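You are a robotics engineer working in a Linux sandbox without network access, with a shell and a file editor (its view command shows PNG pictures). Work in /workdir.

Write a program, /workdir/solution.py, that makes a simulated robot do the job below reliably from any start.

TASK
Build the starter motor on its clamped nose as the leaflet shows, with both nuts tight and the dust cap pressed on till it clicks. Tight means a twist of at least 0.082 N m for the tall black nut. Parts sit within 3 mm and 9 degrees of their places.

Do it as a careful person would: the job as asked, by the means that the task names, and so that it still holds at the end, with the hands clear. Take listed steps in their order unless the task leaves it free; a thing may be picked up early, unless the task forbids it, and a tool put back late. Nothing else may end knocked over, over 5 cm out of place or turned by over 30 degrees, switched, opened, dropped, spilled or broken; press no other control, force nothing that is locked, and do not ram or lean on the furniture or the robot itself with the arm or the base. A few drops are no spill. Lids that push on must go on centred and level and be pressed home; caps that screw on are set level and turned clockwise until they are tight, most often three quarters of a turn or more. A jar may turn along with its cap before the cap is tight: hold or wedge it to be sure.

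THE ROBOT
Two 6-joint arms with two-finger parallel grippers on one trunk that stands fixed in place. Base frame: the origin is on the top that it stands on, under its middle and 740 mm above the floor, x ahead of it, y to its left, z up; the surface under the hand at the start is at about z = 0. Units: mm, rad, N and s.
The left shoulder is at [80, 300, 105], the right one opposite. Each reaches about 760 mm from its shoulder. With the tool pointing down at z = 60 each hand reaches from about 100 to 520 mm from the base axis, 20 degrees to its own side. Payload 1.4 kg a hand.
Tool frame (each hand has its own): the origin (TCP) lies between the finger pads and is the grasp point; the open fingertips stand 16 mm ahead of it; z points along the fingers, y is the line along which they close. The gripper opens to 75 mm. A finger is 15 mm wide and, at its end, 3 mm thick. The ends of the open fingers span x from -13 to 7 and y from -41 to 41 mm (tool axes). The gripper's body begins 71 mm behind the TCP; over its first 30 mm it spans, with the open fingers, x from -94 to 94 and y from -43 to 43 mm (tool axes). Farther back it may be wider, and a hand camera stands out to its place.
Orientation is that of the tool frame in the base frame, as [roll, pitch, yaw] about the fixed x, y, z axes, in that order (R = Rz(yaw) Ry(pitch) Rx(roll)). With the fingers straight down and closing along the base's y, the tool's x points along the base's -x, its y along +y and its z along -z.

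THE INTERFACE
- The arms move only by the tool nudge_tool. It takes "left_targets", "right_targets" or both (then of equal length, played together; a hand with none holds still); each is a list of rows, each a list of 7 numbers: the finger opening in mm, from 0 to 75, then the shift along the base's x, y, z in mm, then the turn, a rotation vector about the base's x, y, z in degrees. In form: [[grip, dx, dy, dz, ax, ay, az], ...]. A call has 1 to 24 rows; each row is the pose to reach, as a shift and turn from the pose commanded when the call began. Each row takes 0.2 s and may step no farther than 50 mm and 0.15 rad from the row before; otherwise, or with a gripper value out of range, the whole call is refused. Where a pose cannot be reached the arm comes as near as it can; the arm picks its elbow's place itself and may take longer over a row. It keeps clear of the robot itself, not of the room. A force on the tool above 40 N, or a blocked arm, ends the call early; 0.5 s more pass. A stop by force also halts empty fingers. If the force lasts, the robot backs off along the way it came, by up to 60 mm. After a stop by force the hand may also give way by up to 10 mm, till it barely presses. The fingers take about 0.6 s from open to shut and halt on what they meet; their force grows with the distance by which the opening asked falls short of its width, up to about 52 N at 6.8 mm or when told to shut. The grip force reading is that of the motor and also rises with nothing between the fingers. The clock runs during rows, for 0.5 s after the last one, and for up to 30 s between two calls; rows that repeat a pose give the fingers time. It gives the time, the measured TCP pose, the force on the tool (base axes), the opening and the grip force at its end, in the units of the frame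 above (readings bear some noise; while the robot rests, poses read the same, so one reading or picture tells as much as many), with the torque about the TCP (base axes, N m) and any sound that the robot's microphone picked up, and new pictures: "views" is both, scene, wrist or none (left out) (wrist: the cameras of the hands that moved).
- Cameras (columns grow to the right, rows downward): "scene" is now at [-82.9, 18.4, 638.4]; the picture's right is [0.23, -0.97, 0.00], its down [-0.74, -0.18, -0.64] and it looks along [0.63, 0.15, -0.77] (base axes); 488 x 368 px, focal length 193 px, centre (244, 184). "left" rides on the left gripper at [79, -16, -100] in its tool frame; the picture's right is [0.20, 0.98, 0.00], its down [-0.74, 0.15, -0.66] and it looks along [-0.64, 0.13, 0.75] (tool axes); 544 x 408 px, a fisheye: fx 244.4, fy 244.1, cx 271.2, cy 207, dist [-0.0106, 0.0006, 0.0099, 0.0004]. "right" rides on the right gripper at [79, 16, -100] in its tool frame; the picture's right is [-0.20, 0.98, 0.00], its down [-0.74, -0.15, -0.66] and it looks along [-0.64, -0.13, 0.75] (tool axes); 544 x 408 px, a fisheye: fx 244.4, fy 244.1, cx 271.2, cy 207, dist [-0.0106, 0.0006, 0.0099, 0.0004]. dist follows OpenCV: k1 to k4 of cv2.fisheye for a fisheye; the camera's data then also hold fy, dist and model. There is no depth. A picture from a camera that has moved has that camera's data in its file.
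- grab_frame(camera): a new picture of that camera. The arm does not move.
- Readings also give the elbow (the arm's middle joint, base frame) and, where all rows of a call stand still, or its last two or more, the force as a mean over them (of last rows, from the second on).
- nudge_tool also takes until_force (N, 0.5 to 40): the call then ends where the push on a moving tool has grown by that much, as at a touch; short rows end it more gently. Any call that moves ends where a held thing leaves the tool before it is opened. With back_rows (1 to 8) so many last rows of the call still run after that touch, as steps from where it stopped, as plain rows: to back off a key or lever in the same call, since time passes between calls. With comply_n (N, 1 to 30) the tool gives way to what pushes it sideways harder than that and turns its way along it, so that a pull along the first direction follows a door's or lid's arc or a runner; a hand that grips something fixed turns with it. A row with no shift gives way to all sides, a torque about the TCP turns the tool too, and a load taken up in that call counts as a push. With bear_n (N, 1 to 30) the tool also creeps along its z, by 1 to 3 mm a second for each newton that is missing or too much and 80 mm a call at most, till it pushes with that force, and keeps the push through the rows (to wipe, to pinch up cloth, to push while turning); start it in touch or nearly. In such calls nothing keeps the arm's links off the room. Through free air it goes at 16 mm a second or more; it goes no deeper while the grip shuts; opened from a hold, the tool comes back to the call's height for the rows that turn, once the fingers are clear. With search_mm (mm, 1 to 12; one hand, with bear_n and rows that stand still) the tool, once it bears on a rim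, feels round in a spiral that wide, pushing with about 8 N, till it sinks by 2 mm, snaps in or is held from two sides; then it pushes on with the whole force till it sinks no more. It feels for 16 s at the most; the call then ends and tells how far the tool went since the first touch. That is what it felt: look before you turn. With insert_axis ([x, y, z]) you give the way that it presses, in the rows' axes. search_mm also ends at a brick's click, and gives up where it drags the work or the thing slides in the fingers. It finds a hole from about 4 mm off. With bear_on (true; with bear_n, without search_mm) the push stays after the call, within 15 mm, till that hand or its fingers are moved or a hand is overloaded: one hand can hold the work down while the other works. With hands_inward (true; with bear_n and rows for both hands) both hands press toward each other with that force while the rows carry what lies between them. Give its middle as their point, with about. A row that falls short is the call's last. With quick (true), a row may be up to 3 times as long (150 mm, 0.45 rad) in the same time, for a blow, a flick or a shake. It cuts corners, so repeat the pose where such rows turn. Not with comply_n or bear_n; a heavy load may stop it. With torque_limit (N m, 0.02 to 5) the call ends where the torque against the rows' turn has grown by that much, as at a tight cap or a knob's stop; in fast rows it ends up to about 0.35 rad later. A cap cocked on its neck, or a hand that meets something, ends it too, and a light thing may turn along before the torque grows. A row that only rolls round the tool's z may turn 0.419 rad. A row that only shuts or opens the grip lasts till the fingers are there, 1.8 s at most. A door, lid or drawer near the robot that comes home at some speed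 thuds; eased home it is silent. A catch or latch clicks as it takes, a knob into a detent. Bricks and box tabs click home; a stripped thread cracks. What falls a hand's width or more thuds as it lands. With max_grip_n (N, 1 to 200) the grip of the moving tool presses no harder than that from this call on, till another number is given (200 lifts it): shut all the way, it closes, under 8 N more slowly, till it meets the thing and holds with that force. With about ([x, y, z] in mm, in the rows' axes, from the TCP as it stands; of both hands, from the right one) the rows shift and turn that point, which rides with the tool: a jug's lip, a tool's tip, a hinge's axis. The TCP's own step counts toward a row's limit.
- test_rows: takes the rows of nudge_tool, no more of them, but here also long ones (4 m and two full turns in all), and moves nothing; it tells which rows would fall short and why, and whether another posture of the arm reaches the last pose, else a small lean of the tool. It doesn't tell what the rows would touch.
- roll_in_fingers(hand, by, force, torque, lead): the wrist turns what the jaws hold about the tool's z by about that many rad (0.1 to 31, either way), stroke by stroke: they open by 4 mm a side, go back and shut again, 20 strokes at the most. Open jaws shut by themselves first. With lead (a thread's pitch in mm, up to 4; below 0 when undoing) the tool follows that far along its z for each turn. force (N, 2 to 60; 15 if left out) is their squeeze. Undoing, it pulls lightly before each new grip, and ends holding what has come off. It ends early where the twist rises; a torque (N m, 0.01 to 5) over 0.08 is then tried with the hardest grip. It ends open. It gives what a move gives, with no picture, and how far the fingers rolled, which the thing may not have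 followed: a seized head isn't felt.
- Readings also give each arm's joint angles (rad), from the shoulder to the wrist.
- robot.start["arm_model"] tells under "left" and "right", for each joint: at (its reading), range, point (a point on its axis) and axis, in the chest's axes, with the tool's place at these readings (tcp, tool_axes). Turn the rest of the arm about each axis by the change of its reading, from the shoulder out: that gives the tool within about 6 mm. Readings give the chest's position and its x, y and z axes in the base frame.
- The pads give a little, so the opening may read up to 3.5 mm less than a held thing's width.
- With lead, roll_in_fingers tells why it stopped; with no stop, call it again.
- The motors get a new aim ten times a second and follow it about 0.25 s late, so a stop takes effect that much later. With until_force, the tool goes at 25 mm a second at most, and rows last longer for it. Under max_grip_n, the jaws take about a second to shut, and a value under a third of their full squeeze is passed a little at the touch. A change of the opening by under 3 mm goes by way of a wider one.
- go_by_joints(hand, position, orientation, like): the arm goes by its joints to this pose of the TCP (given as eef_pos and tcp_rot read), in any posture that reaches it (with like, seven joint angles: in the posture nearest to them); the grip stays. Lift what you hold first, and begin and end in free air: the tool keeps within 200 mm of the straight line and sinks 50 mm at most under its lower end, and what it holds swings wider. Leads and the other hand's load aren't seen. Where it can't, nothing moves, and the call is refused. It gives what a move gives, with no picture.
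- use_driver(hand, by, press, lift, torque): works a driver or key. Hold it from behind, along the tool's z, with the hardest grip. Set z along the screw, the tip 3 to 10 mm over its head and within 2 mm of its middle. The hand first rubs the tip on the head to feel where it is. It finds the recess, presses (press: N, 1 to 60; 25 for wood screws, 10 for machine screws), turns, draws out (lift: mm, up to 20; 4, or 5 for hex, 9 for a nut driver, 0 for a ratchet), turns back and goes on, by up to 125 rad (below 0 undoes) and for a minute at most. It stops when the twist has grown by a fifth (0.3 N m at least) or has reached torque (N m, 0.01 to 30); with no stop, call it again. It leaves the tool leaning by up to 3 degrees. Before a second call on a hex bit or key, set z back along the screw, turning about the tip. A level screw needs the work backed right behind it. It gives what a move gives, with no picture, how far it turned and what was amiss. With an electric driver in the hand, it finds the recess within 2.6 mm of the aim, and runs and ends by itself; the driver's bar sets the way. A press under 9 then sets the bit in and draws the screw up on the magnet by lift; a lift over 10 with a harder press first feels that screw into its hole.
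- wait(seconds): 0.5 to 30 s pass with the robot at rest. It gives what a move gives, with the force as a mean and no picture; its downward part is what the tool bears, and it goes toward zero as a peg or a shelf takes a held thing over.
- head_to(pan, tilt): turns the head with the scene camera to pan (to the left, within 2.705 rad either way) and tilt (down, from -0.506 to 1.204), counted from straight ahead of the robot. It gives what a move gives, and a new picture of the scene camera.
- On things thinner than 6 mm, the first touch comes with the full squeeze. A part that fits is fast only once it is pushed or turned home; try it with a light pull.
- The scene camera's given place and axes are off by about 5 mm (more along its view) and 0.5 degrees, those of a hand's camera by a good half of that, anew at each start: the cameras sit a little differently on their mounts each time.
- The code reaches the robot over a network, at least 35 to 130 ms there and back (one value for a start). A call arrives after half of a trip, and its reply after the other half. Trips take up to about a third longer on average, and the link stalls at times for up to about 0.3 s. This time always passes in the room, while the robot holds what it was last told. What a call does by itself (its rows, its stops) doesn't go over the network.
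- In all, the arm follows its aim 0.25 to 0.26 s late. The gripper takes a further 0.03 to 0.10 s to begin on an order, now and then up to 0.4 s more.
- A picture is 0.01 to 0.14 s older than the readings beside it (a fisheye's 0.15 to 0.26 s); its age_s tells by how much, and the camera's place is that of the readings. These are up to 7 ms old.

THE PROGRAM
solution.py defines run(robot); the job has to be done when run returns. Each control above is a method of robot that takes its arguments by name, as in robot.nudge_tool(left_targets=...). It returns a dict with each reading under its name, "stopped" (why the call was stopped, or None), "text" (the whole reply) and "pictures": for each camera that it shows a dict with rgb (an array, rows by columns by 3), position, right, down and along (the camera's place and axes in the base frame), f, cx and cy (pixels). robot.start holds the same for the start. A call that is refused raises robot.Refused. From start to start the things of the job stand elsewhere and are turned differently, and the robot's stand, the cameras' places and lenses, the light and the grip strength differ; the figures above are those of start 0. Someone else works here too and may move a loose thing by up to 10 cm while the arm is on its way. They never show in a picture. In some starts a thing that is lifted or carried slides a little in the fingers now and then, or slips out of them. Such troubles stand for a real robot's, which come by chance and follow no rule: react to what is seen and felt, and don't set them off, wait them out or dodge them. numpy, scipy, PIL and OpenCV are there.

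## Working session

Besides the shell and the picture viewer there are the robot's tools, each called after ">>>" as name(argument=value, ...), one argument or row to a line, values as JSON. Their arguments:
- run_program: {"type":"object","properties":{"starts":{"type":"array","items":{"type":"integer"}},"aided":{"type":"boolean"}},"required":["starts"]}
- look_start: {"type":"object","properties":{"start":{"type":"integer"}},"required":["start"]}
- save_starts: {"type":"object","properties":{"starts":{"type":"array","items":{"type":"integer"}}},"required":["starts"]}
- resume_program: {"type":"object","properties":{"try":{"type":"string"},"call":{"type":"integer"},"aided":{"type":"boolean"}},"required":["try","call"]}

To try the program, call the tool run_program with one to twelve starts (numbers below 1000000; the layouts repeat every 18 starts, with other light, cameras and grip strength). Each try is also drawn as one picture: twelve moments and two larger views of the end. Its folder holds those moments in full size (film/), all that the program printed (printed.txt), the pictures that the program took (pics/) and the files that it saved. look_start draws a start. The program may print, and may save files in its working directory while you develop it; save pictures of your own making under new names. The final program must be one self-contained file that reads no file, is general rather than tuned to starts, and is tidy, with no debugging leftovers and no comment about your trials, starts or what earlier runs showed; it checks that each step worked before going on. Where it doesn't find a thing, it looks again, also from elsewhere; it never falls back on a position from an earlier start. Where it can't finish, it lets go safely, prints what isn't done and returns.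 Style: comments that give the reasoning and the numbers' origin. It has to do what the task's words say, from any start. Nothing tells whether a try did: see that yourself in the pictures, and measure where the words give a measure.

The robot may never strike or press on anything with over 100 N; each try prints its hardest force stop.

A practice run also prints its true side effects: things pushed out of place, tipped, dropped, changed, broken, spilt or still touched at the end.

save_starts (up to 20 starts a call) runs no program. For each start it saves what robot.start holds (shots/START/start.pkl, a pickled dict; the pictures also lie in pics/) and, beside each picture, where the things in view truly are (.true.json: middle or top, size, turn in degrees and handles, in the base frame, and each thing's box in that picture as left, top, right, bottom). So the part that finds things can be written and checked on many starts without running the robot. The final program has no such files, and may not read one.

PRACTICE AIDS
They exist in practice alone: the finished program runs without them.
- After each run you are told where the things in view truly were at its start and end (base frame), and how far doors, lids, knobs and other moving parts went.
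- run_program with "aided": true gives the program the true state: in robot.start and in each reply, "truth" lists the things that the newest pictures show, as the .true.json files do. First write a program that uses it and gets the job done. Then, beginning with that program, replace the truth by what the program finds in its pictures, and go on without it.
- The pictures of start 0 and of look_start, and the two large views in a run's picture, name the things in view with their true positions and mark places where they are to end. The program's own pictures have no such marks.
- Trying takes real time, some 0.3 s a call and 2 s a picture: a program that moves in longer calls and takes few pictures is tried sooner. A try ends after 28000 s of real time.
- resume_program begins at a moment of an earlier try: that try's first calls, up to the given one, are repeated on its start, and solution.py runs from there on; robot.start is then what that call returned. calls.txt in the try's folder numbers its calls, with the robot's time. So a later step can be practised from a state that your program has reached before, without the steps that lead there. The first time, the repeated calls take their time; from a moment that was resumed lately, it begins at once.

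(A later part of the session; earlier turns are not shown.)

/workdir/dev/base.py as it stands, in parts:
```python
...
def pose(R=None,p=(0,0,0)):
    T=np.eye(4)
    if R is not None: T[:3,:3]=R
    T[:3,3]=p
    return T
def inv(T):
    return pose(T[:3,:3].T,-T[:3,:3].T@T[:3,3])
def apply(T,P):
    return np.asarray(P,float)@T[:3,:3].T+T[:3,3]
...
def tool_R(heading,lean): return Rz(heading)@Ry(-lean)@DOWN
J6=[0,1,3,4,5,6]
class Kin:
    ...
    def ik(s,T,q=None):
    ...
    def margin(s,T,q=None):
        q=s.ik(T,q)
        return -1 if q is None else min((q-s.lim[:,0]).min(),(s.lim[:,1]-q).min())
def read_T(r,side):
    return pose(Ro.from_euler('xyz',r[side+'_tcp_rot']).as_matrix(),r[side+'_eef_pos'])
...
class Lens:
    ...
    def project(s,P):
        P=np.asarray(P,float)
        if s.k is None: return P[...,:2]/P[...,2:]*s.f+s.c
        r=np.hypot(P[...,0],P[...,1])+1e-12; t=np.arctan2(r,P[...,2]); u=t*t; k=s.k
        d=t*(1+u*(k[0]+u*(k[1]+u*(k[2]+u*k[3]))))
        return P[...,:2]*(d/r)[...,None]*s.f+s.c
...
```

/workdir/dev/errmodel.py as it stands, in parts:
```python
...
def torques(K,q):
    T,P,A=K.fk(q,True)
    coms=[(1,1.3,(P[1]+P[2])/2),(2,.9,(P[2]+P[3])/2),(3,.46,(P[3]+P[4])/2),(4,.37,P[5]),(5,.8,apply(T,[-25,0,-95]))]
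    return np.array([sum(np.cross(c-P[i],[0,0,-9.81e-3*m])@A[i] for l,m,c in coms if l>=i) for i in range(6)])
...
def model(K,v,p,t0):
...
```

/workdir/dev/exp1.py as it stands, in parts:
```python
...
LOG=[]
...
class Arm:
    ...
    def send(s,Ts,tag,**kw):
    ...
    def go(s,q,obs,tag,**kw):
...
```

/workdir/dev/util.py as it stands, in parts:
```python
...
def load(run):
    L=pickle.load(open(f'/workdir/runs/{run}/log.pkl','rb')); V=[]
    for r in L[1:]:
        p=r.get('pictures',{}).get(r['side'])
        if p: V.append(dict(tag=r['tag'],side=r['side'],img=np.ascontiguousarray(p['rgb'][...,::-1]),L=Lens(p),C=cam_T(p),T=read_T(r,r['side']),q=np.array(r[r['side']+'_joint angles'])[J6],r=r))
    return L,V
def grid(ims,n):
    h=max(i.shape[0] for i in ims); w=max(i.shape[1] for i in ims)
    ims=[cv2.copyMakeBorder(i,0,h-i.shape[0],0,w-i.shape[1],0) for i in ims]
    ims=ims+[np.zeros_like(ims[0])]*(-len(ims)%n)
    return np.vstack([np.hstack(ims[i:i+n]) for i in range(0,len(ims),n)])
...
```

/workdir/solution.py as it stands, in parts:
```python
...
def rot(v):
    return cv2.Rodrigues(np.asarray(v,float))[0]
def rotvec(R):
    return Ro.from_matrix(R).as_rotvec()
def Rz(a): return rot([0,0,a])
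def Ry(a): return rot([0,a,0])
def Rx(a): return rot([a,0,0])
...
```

View /workdir/tmp/a.png

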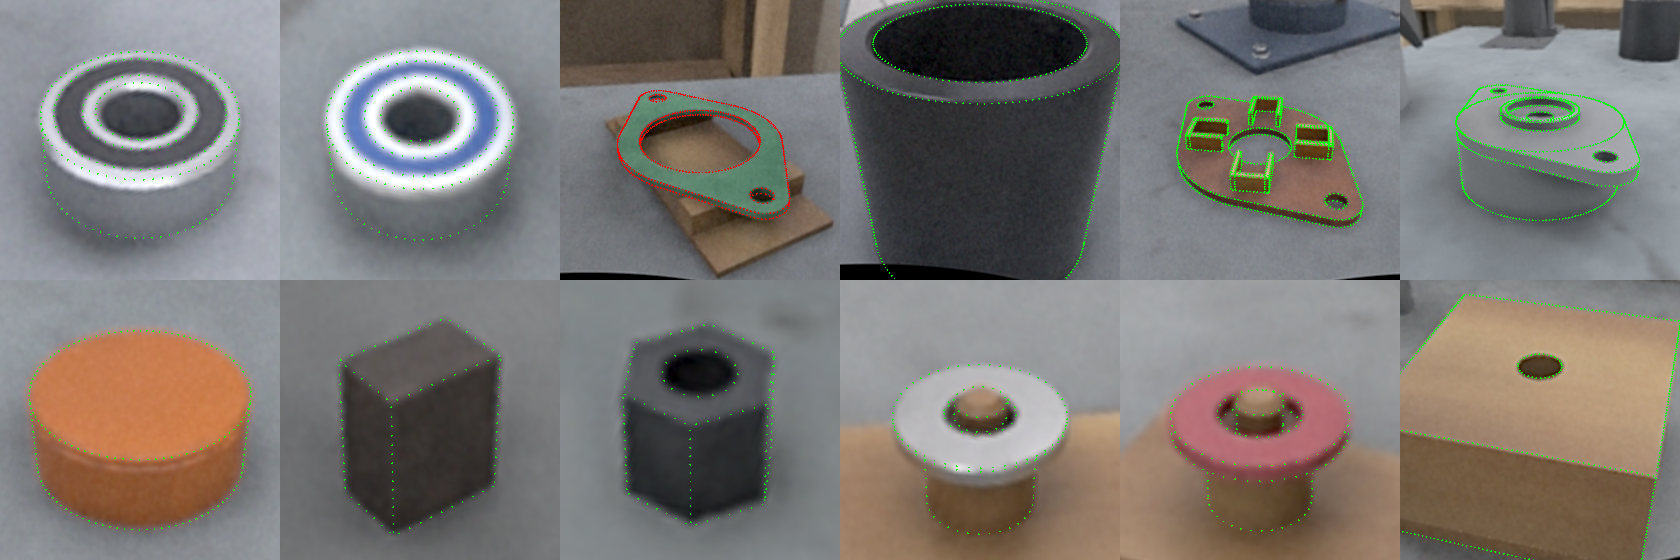

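View /workdir/tmp/b.png

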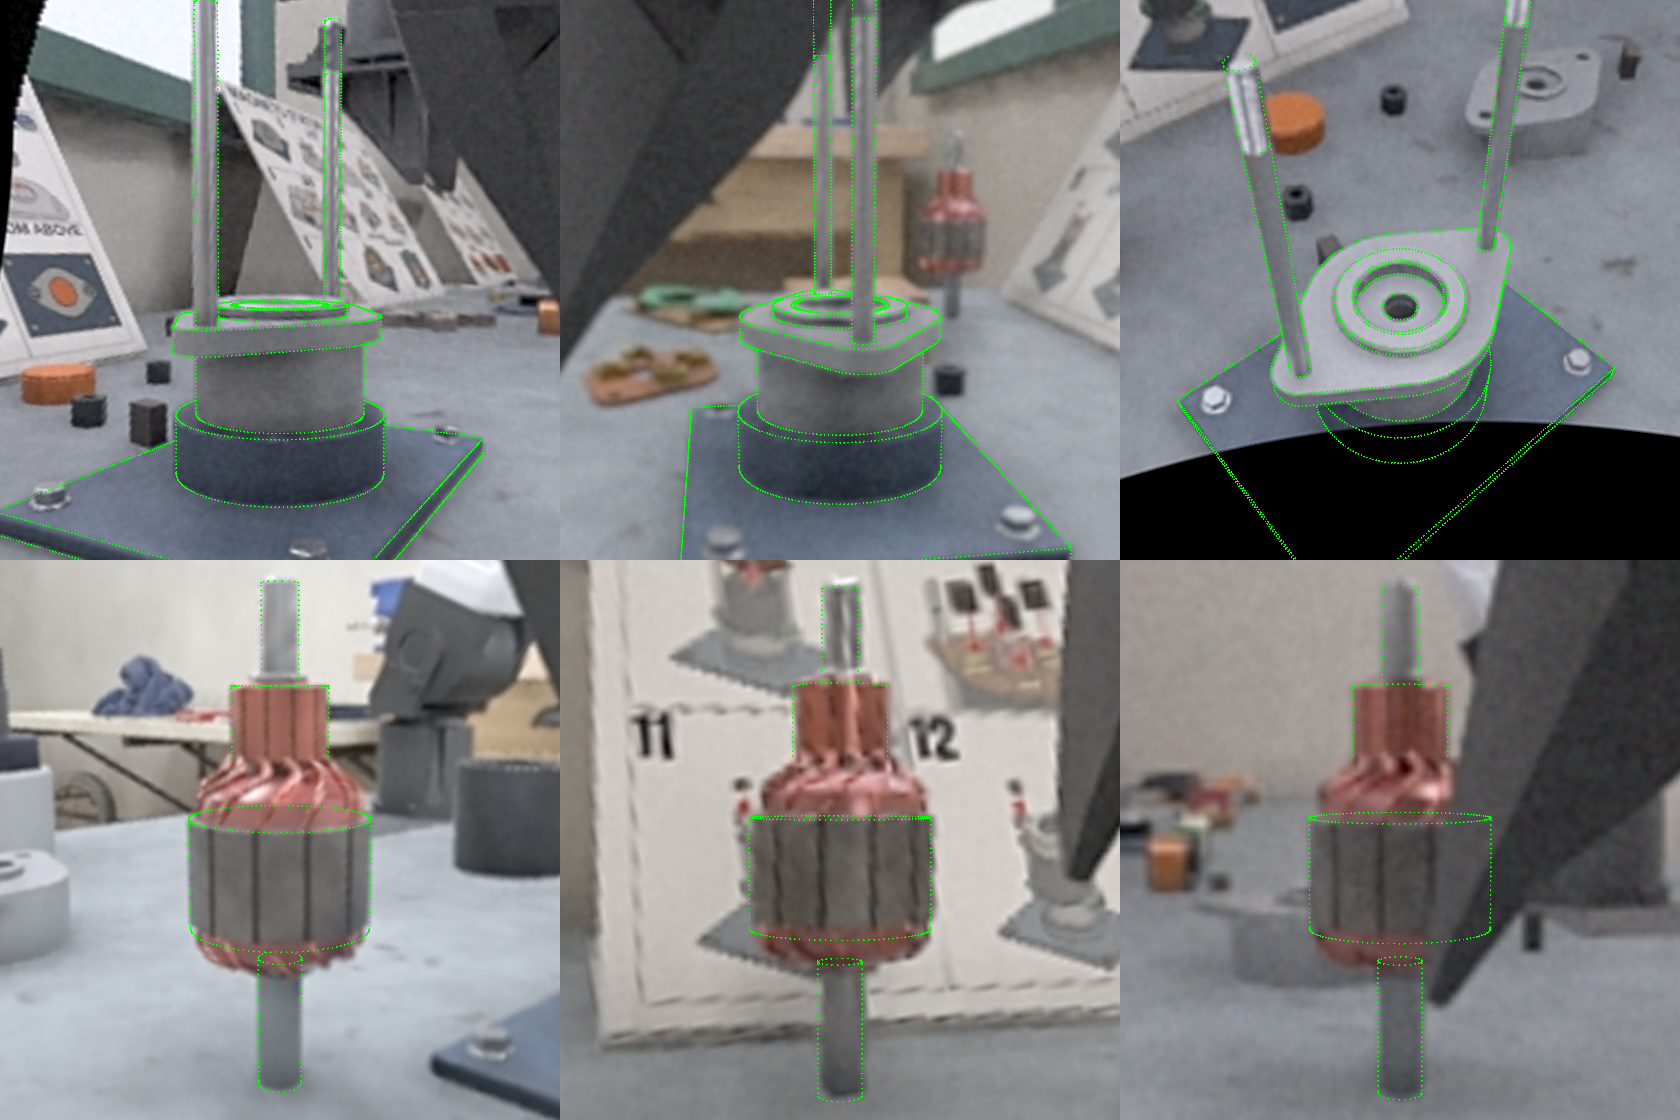

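```bash
cd /workdir
cd dev; cat > exp2.py <<'EOF'
def run(robot):
    st=dict(robot.start); st['tag']='start'; LOG.append(st)
    L=Arm(robot,'left'); R=Arm(robot,'right'); obs=[]
    def both(tag):
        r=dict(robot.nudge_tool(left_targets=[[L.g,0,0,0,0,0,0]],right_targets=[[R.g,0,0,0,0,0,0]],views='both')); r.update(tag=tag,side='left'); LOG.append(r)
    try:
        for pl,hl,ll,pr,hr,lr in POSES:
            L.go(L.k.ik(pose(tool_R(hl,ll),pl)),obs,'l'); R.go(R.k.ik(pose(tool_R(hr,lr),pr)),obs,'r'); both('pair')
        L.go(L.k.ik(pose(tool_R(-.4,.3),[330,250,200])),obs,'l')
        R.go(R.k.ik(pose(tool_R(.2,.2),[250,-260,60])),obs,'r',views='wrist')
        for g in (60,45,30,15,0):
            R.g=g; R.send([R.T]*4,'grip',views='wrist')
        R.go(R.k.ik(pose(tool_R(.2,.2),[450,-280,60])),obs,'r')
        def sh(d,tag,n=1,**kw):
            Ts=[]
            for i in range(n):
                T=R.T.copy(); T[:3,3]+=np.array(d)*(i+1)/n; Ts.append(T)
            r=R.send(Ts,tag,**kw); T=read_T(r,'right')
            print(tag,r['t'],r['right_eef_pos'],(T[:3,3]-R.T[:3,3]).round(1),((R.k.ik(T,R.q)-R.q)*1000).round(),r['right_wrist_force'],r['right_wrist_torque'])
            return r
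        sh([0,0,-25],'d',3)
        for i in range(20):
            r=sh([0,0,-2],'d')
            if abs(r['right_wrist_force'][2])>14: break
        for i in range(3): sh([0,1.5,0],'y')
        for i in range(3): sh([-1.5,0,0],'x')
        for i in range(4): sh([0,0,3],'u')
        sh([0,0,10],'u')
        print(sh([0,0,-24],'until',12,until_force=3)['text'])
        sh([0,0,30],'u',3)
    finally:
        pickle.dump(LOG,open('log.pkl','wb'))
POSES=[([220,90,210],-1.57,.7,[240,-30,170],0,0),([220,70,190],-1.57,.5,[220,-50,190],1.57,.5),([330,60,230],-2.3,.6,[230,-40,170],-.3,0.),([200,70,200],-1.2,.7,[260,-60,200],1.57,1.2)]
EOF
cat base.py exp1.py exp2.py > ../solution.py; cd ..; python3 -c "
from solution import *
st=pickle.load(open('shots/7/start.pkl','rb'))
for pl,hl,ll,pr,hr,lr in POSES: print(Kin(st,'left').margin(pose(tool_R(hl,ll),pl)),Kin(st,'right').margin(pose(tool_R(hr,lr),pr)))"
```

```text
0.40216032618737274 -0.014311138301043691
0.36018449328677904 0.3846156636374116
-0.4865555203647063 0.016268319100229967
0.6158491870547599 0.5538098336205993
```

```bash
cd /workdir/dev; sed -i 's/^POSES=.*/POSES=[([220,100,200],-1.57,.8,[240,-30,150],0,0.1),([220,70,190],-1.57,.5,[220,-60,170],1.57,.5),([250,90,210],-2.0,.7,[230,-50,150],-.3,0.15),([200,80,200],-1.2,.7,[270,-40,160],1.57,1.2)]/' exp2.py; cat base.py exp1.py exp2.py > ../solution.py; cd ..; python3 -c "
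from solution import *
st=pickle.load(open('shots/7/start.pkl','rb'))
for pl,hl,ll,pr,hr,lr in POSES: print(Kin(st,'left').margin(pose(tool_R(hl,ll),pl)),Kin(st,'right').margin(pose(tool_R(hr,lr),pr)))"
```

```text
0.47983471897366403 0.1361823505276467
0.36018449328677904 0.45152998861564475
0.04713459941154974 0.1476090463901376
0.5974211087252446 0.5964401863349017
```

>>> run_program(
  starts=[7],
)

```text
start 7: the program ran to its end; ended at 77 s after 52 calls; force stops 0; side effects: none; picture: runs/005_start7/film.png
truly, at the start (base frame, mm): large black bearing middle [240.0, 158.0, 5.0], turned -173.0 degrees; green starter gasket middle [248.0, 273.0, 12.0], turned -89.0 degrees; starter armature middle [480.0, 83.0, 54.0], turned 150.0 degrees; black magnet can middle [444.0, 292.0, 25.0], turned -163.0 degrees; brown brush plate middle [478.0, 191.0, 5.0], turned -79.0 degrees; carbon brush middle [420.0, -195.0, 8.0], turned 133.0 degrees; carbon brush middle [596.0, -242.0, 8.0], turned 106.0 degrees; carbon brush middle [410.0, 13.0, 8.0], turned 166.0 degrees; carbon brush middle [264.0, 102.0, 8.0], turned 81.0 degrees; red thrust washer middle [258.0, -144.0, 15.0], turned -85.0 degrees; alloy end cover middle [424.0, -121.0, 14.0], turned -88.0 degrees; steel stud washer middle [262.0, -188.0, 15.0], turned -85.0 degrees; steel stud washer middle [266.0, -231.0, 15.0], turned -85.0 degrees; tall black nut middle [478.0, -78.0, 6.0], turned -31.0 degrees; tall black nut middle [447.0, 4.0, 6.0], turned 148.0 degrees; orange dust cap middle [495.0, -26.0, 7.0], turned 169.0 degrees
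truly, at the end (base frame, mm): large black bearing middle [240.0, 158.0, 5.0], turned -173.0 degrees; green starter gasket middle [248.0, 273.0, 12.0], turned -89.0 degrees; starter armature middle [480.0, 83.0, 54.0], turned 150.0 degrees; black magnet can middle [444.0, 292.0, 25.0], turned -163.0 degrees; brown brush plate middle [478.0, 191.0, 5.0], turned -79.0 degrees; carbon brush middle [420.0, -195.0, 8.0], turned 133.0 degrees; carbon brush middle [596.0, -242.0, 8.0], turned 106.0 degrees; carbon brush middle [410.0, 13.0, 8.0], turned 166.0 degrees; carbon brush middle [264.0, 102.0, 8.0], turned 81.0 degrees; red thrust washer middle [258.0, -144.0, 15.0], turned -85.0 degrees; alloy end cover middle [424.0, -121.0, 14.0], turned -88.0 degrees; small blue bearing middle [622.0, -194.0, 5.0], turned -13.0 degrees; tall black nut middle [478.0, -78.0, 6.0], turned -31.0 degrees; tall black nut middle [447.0, 4.0, 6.0], turned 148.0 degrees; orange dust cap middle [495.0, -26.0, 7.0], turned 169.0 degrees; five-pole core middle [435.0, -426.0, 6.0], turned -76.0 degrees
63.5 [449.1, -280.5, 13.4] [-0.9 -3.5  6.4] [ -3.  -9. -13.  25.  13.  -2.] [0.2, -2.0, 12.9] [0.02, 0.04, 0.04]
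y 64.2 [449.1, -280.2, 13.4] [-0.9 -4.7  6.4] [ -4.  -9. -13.  26.  17.  -6.] [-3.8, -2.8, 11.4] [0.04, -0.1, 0.01]
x 65.0 [448.9, -280.2, 13.4] [ 0.4 -4.7  6.4] [ -4.  -9. -13.  20.  18.  -6.] [1.7, -1.3, 14.2] [0.03, 0.03, 0.02]
x 65.8 [448.8, -280.2, 13.4] [ 1.8 -4.7  6.4] [ -4.  -7. -16.  18.  19.  -6.] [1.3, -2.9, 12.4] [0.05, 0.09, -0.04]
x 66.5 [448.6, -280.1, 13.3] [ 3.1 -4.6  6.3] [ -3.  -9. -12.   8.  19.  -7.] [2.8, -2.4, 13.4] [0.02, 0.04, 0.02]
u 67.3 [448.8, -280.1, 13.7] [ 3.3 -4.6  3.7] [-3. -5. -7. -0. 19. -7.] [-1.4, -2.1, 8.4] [0.03, -0.08, 0.03]
u 68.0 [448.1, -279.6, 14.5] [ 2.6 -4.1  1.5] [-3. -3. -2. -6. 17. -7.] [-5.8, -1.8, 0.8] [-0.05, -0.1, 0.05]
u 68.8 [447.0, -278.4, 16.0] [ 1.5 -2.9  0. ] [-2.  3. -5. -0. 13. -4.] [-3.7, -0.3, -0.6] [-0.06, -0.04, 0.02]
u 69.6 [446.2, -278.4, 18.1] [ 0.7 -2.9 -0.9] [-2.  2.  0. -3. 13. -4.] [6.0, -0.3, 0.0] [-0.07, 0.01, -0.02]
u 70.3 [446.1, -278.3, 27.4] [ 0.6 -2.8 -1.6] [-1.  3.  3. -6. 13. -4.] [0.8, -0.4, -2.3] [-0.07, -0.06, 0.03]
until stopped in row 10 (right hand): the force on the tool changed by as much as was asked; the commanded pose now lies on the row's line, as far along as the tool got []
until 72.9 [445.9, -278.0, 14.5] [-0.1  0.4 -0.2] [ 2.  1. -0.  0.  2.  2.] [0.1, -0.9, 2.1] [0.01, -0.02, 0.01]
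t: 72.9
left_eef_pos: [328.4, 247.9, 201.2]
left_tcp_rot: [-3.138, 0.307, 2.733]
left_wrist_force: [-0.1, -0.5, 0.5]
left_wrist_torque: [-0.04, 0.0, 0.0]
left_finger_gap: 75.0
left_grasp_force: 0.1
left_joint angles: [0.183, -0.066, 0.0, 1.574, 1.333, 1.501, -0.215]
left_elbow: [63.0, 298.9, 368.0]
right_eef_pos: [445.9, -278.0, 14.5]
right_tcp_rot: [-3.128, 0.2, -2.939]
right_wrist_force: [0.1, -0.9, 2.1]
right_wrist_torque: [0.01, -0.02, 0.01]
right_finger_gap: 0.0
right_grasp_force: 38.8
right_joint angles: [0.066, 0.482, 0.0, 1.655, 0.806, 1.557, -0.134]
right_elbow: [202.0, -291.0, 339.1]
right joints allow a turn about the tool's z of: [2.269, -1.92]
chest position: [-0.2, -0.0, 105.3]
chest axes: [[1.0, 0.0, 0.0], [0.0, 1.0, 0.0], [0.0, 0.0, 1.0]]
head pan, tilt: [-0.005, 0.733]
stops so far: 1
stopped in row 10 (right hand): the force on the tool changed by as much as was asked; the commanded pose now lies on the row's line, as far along as the tool got
u 76.6 [447.3, -277.5, 42.4] [ 1.3  0.9 -2.3] [ 2.  7. -1. -6.  0.  0.] [0.1, -1.3, -2.6] [-0.06, -0.05, 0.01]
```

```bash
cd /workdir; head -40 runs/005_start7/printed.txt | grep -v "^left\|^chest"; cd dev; python3 -c "
from util import *
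L=pickle.load(open('../runs/005_start7/log.pkl','rb'))
ims=[r['pictures'][c]['rgb'] for r in L if r['tag']=='pair' for c in ('left',)]+[r['pictures']['right']['rgb'] for r in L if r['tag']=='grip'][2::2]
cv2.imwrite('../tmp/a.png',grid([cv2.resize((255*(i[::-1,::-1,::-1]/255)**.6).astype(np.uint8),None,fx=1.3,fy=1.3,interpolation=cv2.INTER_CUBIC) for i in ims],2))"
```

```text
l stopped in row 4 (right hand): the arm was blocked; the commanded pose is now the measured one []
r None ['row 15 (row 15: the arm would meet the other arm; short by 2.0 mm and 0.052 rad)']
l None ['row 1 (row 1: the arm would meet the other arm; short by 10.0 mm and 0.105 rad)']
d 51.4 [449.9, -282.6, 36.4] [-0.1 -2.6  1.4] [-3. -1. -5.  7. 10.  3.] [0.7, 0.0, 1.4] [-0.03, 0.05, -0.01]
d 52.1 [450.2, -282.2, 34.6] [ 0.2 -2.2  1.6] [-2.  0. -7.  8. 10.  4.] [-0.2, -0.7, 0.9] [-0.07, 0.03, -0.02]
d 52.9 [449.6, -281.9, 32.6] [-0.4 -1.9  1.6] [-1. -0. -6. 10. 11.  4.] [-0.1, 0.3, 0.8] [-0.02, 0.05, -0.01]
d 53.6 [449.6, -282.2, 30.2] [-0.4 -2.2  1.2] [-1.  0. -5.  9. 11.  3.] [1.8, 0.1, 2.5] [0.0, 0.05, 0.02]
d 54.4 [450.2, -281.9, 28.1] [ 0.2 -1.9  1.1] [-1.  1. -6.  7. 10.  3.] [-0.2, -0.4, 1.8] [-0.05, 0.02, -0.03]
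d 55.2 [449.8, -281.7, 26.3] [-0.2 -1.7  1.3] [-1.  0. -6.  8.  9.  3.] [0.2, 0.8, 1.6] [-0.03, 0.08, -0.01]
d 55.9 [450.2, -281.7, 24.3] [ 0.2 -1.7  1.3] [-1.  2. -8.  9.  9.  3.] [-0.4, 0.6, 1.3] [-0.03, 0.05, -0.03]
d 56.7 [449.8, -281.8, 22.5] [-0.2 -1.8  1.5] [-0. -1. -4.  7. 11.  4.] [0.3, -1.2, 1.7] [-0.05, 0.03, -0.02]
d 57.4 [450.1, -281.7, 20.4] [ 0.1 -1.7  1.4] [-0. -0. -6.  7. 11.  4.] [1.2, 0.1, 2.4] [-0.05, 0.07, 0.0]
d 58.2 [449.6, -281.8, 18.4] [-0.4 -1.8  1.4] [-0. -2. -3.  6. 11.  4.] [-0.6, -0.4, 1.7] [-0.04, 0.08, -0.02]
d 59.0 [448.8, -281.6, 16.7] [-1.2 -1.6  1.7] [-1. -3. -2.  9.  8.  3.] [0.3, 0.5, 1.8] [-0.01, 0.05, -0.02]
d 59.7 [449.5, -281.7, 14.6] [-0.5 -1.7  1.6] [-1. -3. -1.  6. 10.  4.] [0.1, -1.0, 1.6] [-0.03, 0.04, -0.06]
d 60.5 [449.3, -281.5, 14.0] [-0.7 -1.5  3. ] [-1. -3. -8. 15.  8.  3.] [0.2, -0.3, 6.6] [0.0, 0.0, -0.03]
d 61.2 [449.4, -282.4, 13.8] [-0.6 -2.4  4.8] [ -3.  -5. -12.  21.   8.   2.] [2.1, 0.3, 11.7] [-0.05, 0.08, -0.03]
d 62.0 [449.2, -282.1, 13.3] [-0.8 -2.1  6.3] [ -2. -10. -12.  23.   9.   3.] [2.8, 0.3, 15.1] [-0.02, 0.04, -0.02]
y 62.7 [449.3, -281.3, 13.3] [-0.7 -2.8  6.3] [ -4.  -9. -12.  23.   8.  -1.] [-4.5, -1.4, 12.3] [0.02, -0.09, 0.03]
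y 63.5 [449.1, -280.5, 13.4] [-0.9 -3.5  6.4] [ -3.  -9. -13.  25.  13.  -2.] [0.2, -2.0, 12.9] [0.02, 0.04, 0.04]
y 64.2 [449.1, -280.2, 13.4] [-0.9 -4.7  6.4] [ -4.  -9. -13.  26.  17.  -6.] [-3.8, -2.8, 11.4] [0.04, -0.1, 0.01]
x 65.0 [448.9, -280.2, 13.4] [ 0.4 -4.7  6.4] [ -4.  -9. -13.  20.  18.  -6.] [1.7, -1.3, 14.2] [0.03, 0.03, 0.02]
x 65.8 [448.8, -280.2, 13.4] [ 1.8 -4.7  6.4] [ -4.  -7. -16.  18.  19.  -6.] [1.3, -2.9, 12.4] [0.05, 0.09, -0.04]
x 66.5 [448.6, -280.1, 13.3] [ 3.1 -4.6  6.3] [ -3.  -9. -12.   8.  19.  -7.] [2.8, -2.4, 13.4] [0.02, 0.04, 0.02]
u 67.3 [448.8, -280.1, 13.7] [ 3.3 -4.6  3.7] [-3. -5. -7. -0. 19. -7.] [-1.4, -2.1, 8.4] [0.03, -0.08, 0.03]
u 68.0 [448.1, -279.6, 14.5] [ 2.6 -4.1  1.5] [-3. -3. -2. -6. 17. -7.] [-5.8, -1.8, 0.8] [-0.05, -0.1, 0.05]
u 68.8 [447.0, -278.4, 16.0] [ 1.5 -2.9  0. ] [-2.  3. -5. -0. 13. -4.] [-3.7, -0.3, -0.6] [-0.06, -0.04, 0.02]
u 69.6 [446.2, -278.4, 18.1] [ 0.7 -2.9 -0.9] [-2.  2.  0. -3. 13. -4.] [6.0, -0.3, 0.0] [-0.07, 0.01, -0.02]
u 70.3 [446.1, -278.3, 27.4] [ 0.6 -2.8 -1.6] [-1.  3.  3. -6. 13. -4.] [0.8, -0.4, -2.3] [-0.07, -0.06, 0.03]
until stopped in row 10 (right hand): the force on the tool changed by as much as was asked; the commanded pose now lies on the row's line, as far along as the tool got []
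until 72.9 [445.9, -278.0, 14.5] [-0.1  0.4 -0.2] [ 2.  1. -0.  0.  2.  2.] [0.1, -0.9, 2.1] [0.01, -0.02, 0.01]
t: 72.9
```

View /workdir/tmp/a.png

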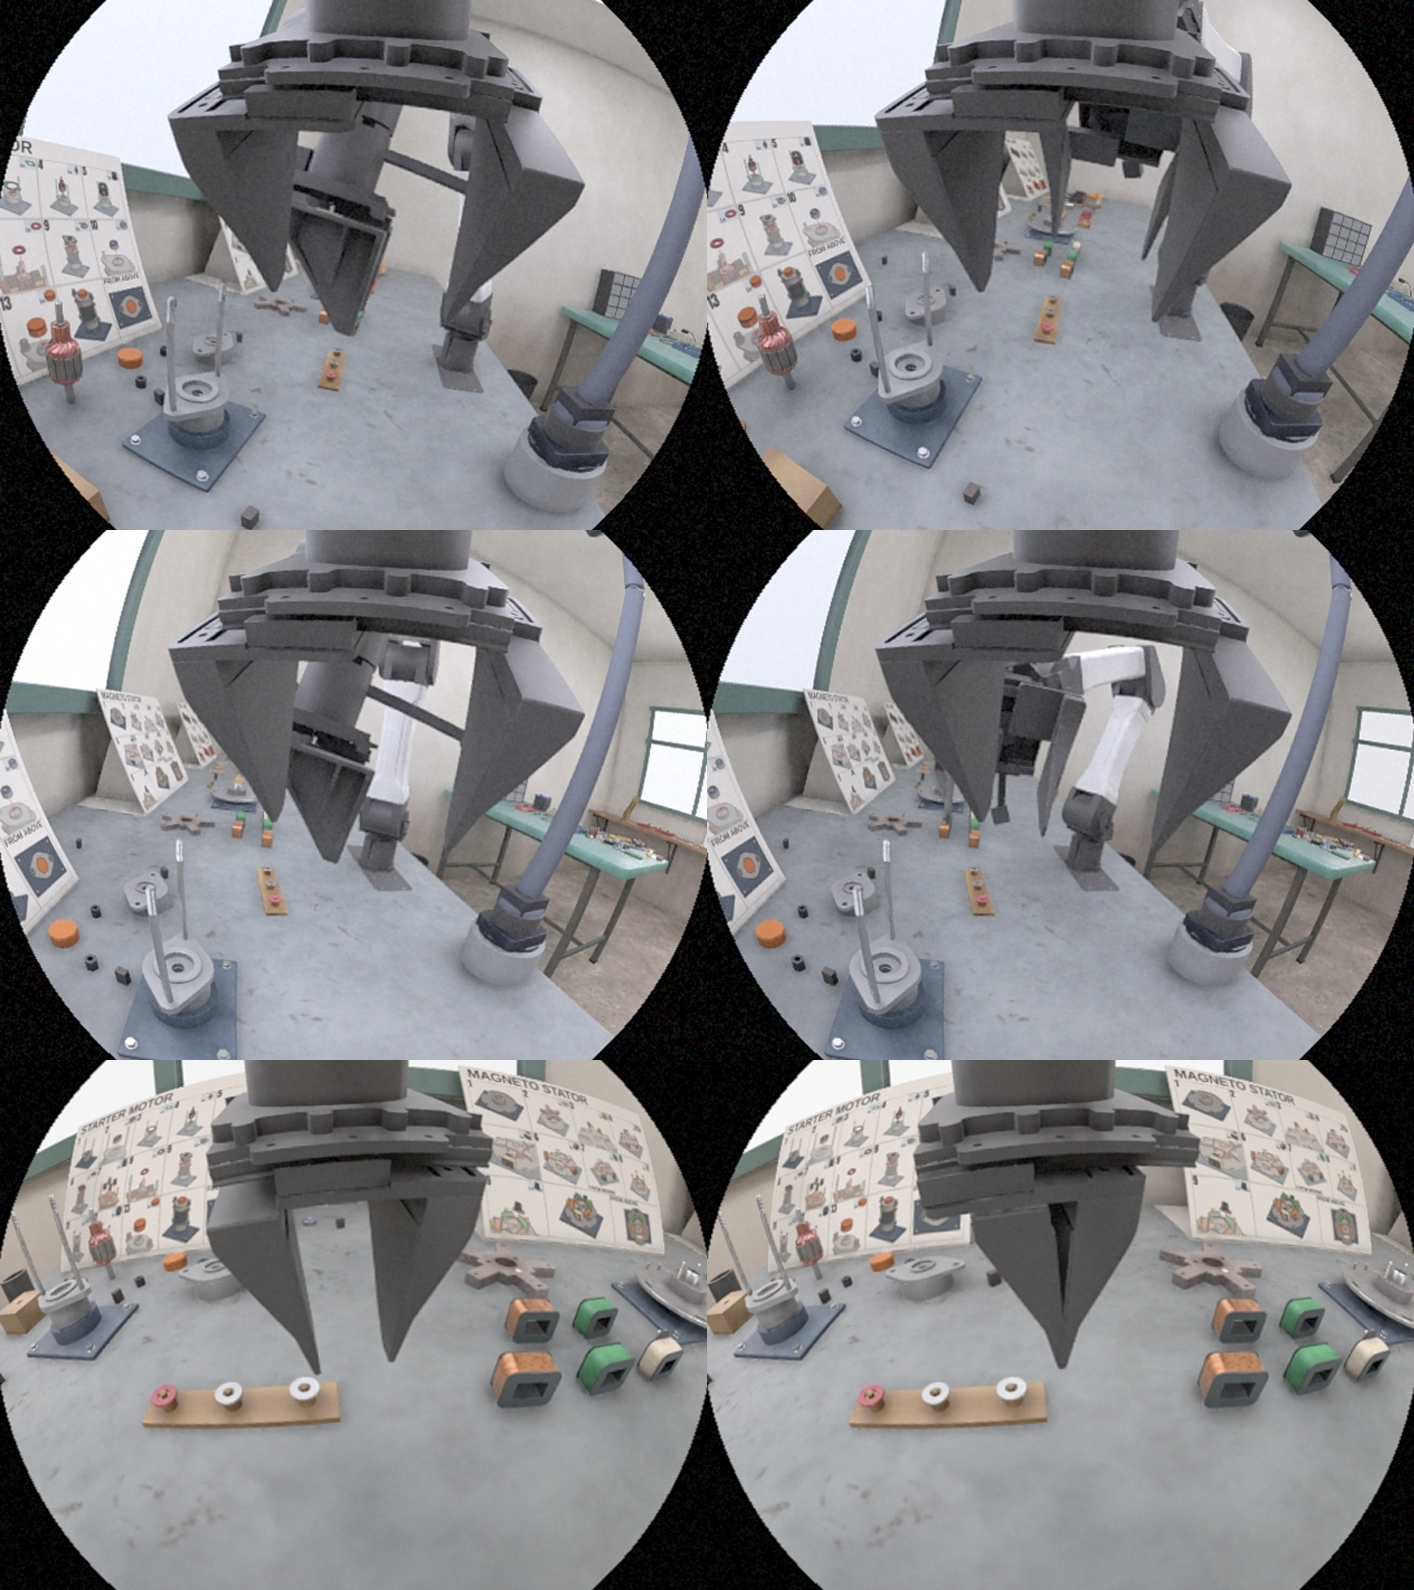

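```bash
cd /workdir/dev; cat > t.py <<'EOF'
from errmodel import *
L=pickle.load(open('../runs/005_start7/log.pkl','rb')); V=pickle.load(open('../tmp/W7.pkl','rb'))
K={x:Kin(L[0],x) for x in('left','right')}; ref={v['side']:v for v in V}
def cam(r,s):
    v=dict(ref[s]); v['qq']=K[s].ik(read_T(r,s),np.array(r[s+'_joint angles'])[J6]); v['tau']=torques(K[s],v['qq']); v['dir']=np.zeros(6)
    return model(K[s],v,v['p'],.1)
def rect(p,X,plane,val,a0,a1,b0,b1,res=.25):
    A,B=np.meshgrid(np.arange(a0,a1,res),np.arange(b0,b1,res)); C=np.full_like(A,val)
    P=np.stack([A,C,B] if plane=='y' else [C,A,B],-1); uv=Lens(p).project(apply(inv(X),P)).astype(np.float32)
    o=cv2.remap(p['rgb'][...,::-1].copy(),uv[...,0],uv[...,1],cv2.INTER_CUBIC); o=(255*(o/255)**.6).astype(np.uint8)
    for a in range(a0,a1,10):
        cv2.putText(o,str(a),(int((a-a0)/res)-8,10),0,.35,(0,0,255))
        for b in range(b0,b1,10): cv2.circle(o,(int((a-a0)/res),int((b-b0)/res)),1,(0,255,0),-1)
    for b in range(b0,b1,10): cv2.putText(o,str(b),(2,int((b-b0)/res)+3),0,.35,(0,0,255))
    return o
ims=[];P=[r for r in L if r['tag']=='pair']
for i in(0,2):
    r=P[i]; X=inv(cam(r,'right')@inv(ref['right']['Xt']))@cam(r,'left'); print(X[:3,3]); ims.append(rect(r['pictures']['left'],X,'y',39,-100,40,-100,30))
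r=P[1]; X=inv(cam(r,'right')@inv(ref['right']['Xt']))@cam(r,'left'); print(X[:3,3]); ims.append(rect(r['pictures']['left'],X,'x',-8,-70,70,-100,30))
ims.append(rect(P[0]['pictures']['left'],ref['left']['Xt'],'y',37.5,-100,40,-100,30))
G=[r for r in L if r['tag']=='grip']
ims.append(rect(G[0]['pictures']['right'],ref['right']['Xt'],'y',-30,-100,40,-100,30))
ims.append(rect(G[2]['pictures']['right'],ref['right']['Xt'],'x',0,-70,70,-100,30))
print(ref['left']['Xt'].round(3),ref['right']['Xt'].round(3),[r['right_finger_gap'] for r in G])
r=[r for r in L if r['tag']=='until'][0]; T=cam(r,'right')@inv(ref['right']['Xt']); print(T.round(3))
cv2.imwrite('../tmp/a.png',grid(ims,3))
EOF
python3 t.py
```

```text
[ 15.56384038 255.33432831 -61.19845235]
[-20.18615032 269.46389444 -71.48380234]
[-260.07495465    0.55616837   70.38098587]
[[   0.203   -0.739   -0.642   78.503]
 [   0.979    0.154    0.133  -13.114]
 [   0.001   -0.656    0.755 -100.576]
 [   0.       0.       0.       1.   ]] [[  -0.203   -0.738   -0.644   79.578]
 [   0.979   -0.152   -0.134   15.67 ]
 [   0.001   -0.658    0.753 -103.089]
 [   0.       0.       0.       1.   ]] [60.0, 45.0, 30.0, 15.0, 0.0]
[[  -0.95    -0.197    0.241  447.497]
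 [  -0.2      0.98     0.016 -271.218]
 [  -0.239   -0.033   -0.97    16.281]
 [   0.       0.       0.       1.   ]]
```

View /workdir/tmp/a.png

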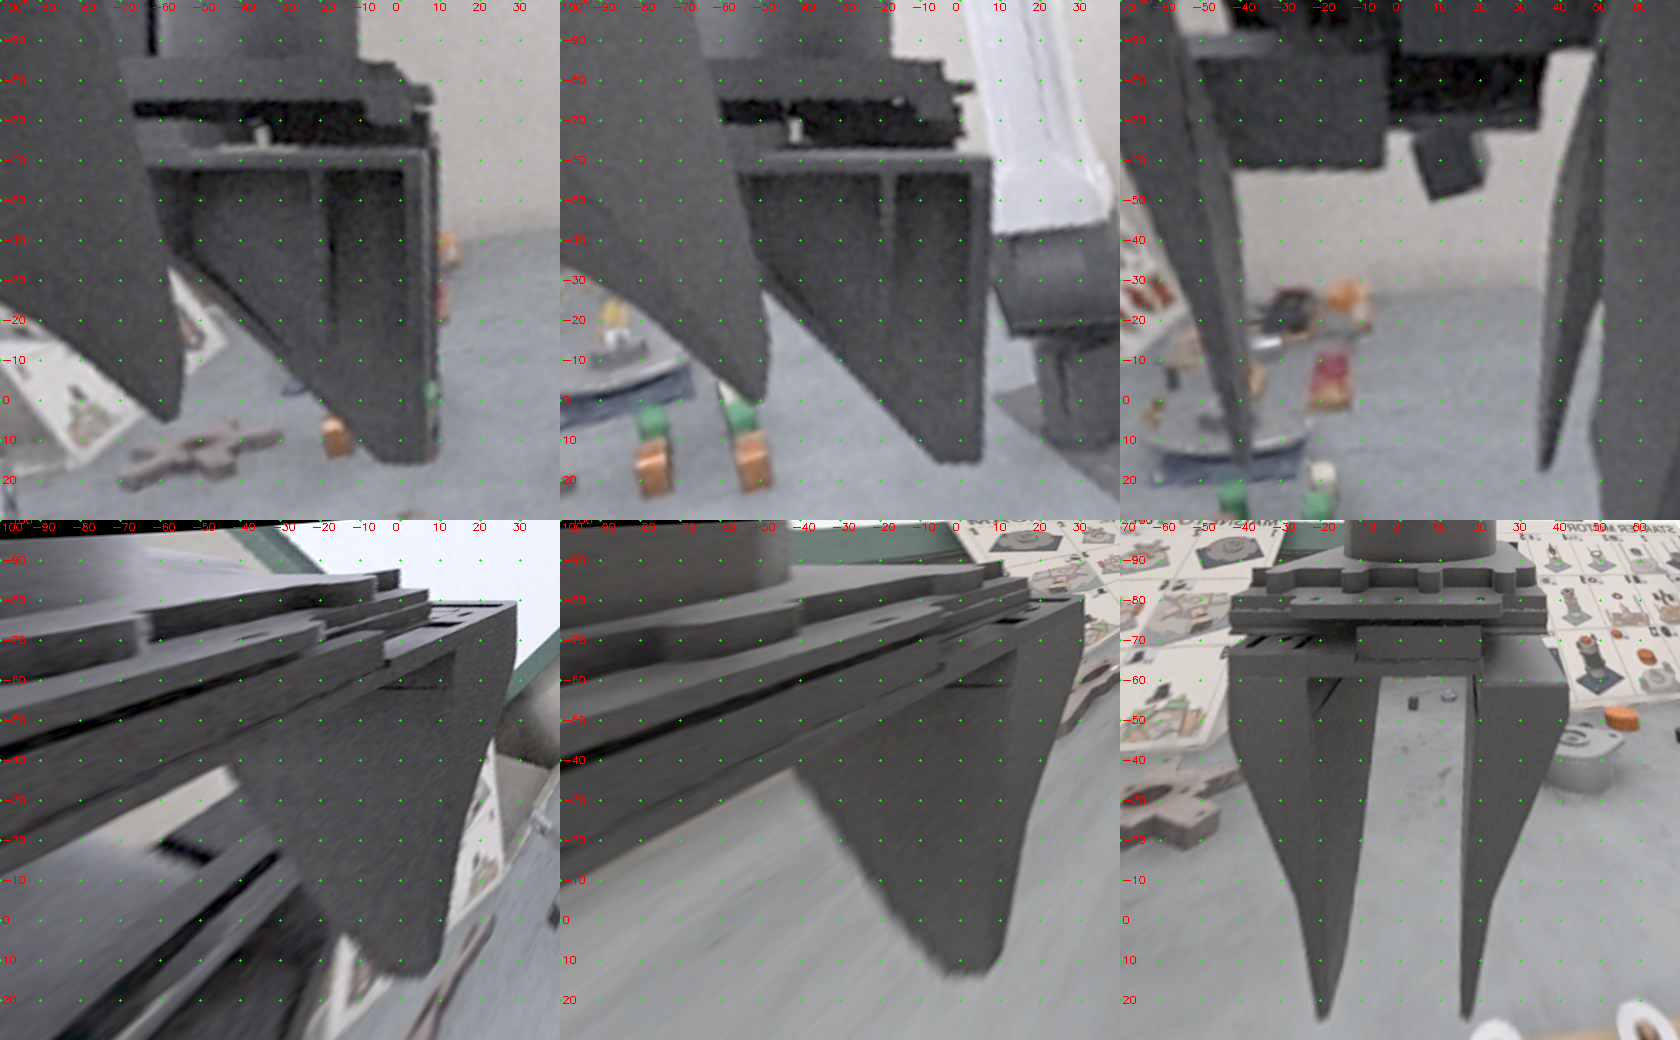

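```bash
cd /workdir
cd dev; cat > t.py <<'EOF'
from util import *
from scipy.optimize import least_squares
D=[]
for s in (0,3,7,11):
    for r in pickle.load(open(f'../runs/004_start{s}/log.pkl','rb'))[1:]:
        sd=r['side']; D.append((1 if sd=='left' else -1,np.array(r[sd+'_joint angles'])[J6],read_T(r,sd)))
def tr(*p): return pose(None,p)
def res(x):
    o=[]
    for sg,q,T in D:
        F=tr(x[0],sg*x[1],x[2])@pose(Rz(-sg*q[0]))@tr(x[3],0,0)@pose(Ry(q[1]))@tr(x[4],0,x[5])@pose(Ry(q[2]))@tr(x[6],0,x[7])@pose(Ry(q[3]))@tr(x[8],x[9],x[10])@pose(Rx(-sg*(q[4]-np.pi/2)))@tr(0,x[17],0)@pose(Rz(-sg*q[5]))@pose(rot(x[14:17]),x[11:14])
        o+=[*(F[:3,3]-T[:3,3]),*(300*rotvec(F[:3,:3].T@T[:3,:3]))]
    return np.array(o)
r=least_squares(res,[60,300,105,20,0,264,-60,245,0,0,74,44,0,166,0,0,0,0]); print(r.x.round(3),r.fun.std())
print(res([60,300,105,20,0,264,-60,245,0,0,74,44.2,0,166,0,0,0,0]).reshape(-1,6).std(0))
EOF
python3 t.py
```

```text
[ 60.101 299.941 104.988  20.216  -0.011 263.986 -59.959 244.781   0.074  -0.04   73.91   44.04    0.    166.362   0.      0.     -0.      0.048] 0.2825736551444536
[0.2584874  0.30843414 0.27221971 0.3163504  0.32037104 0.31678666]
```

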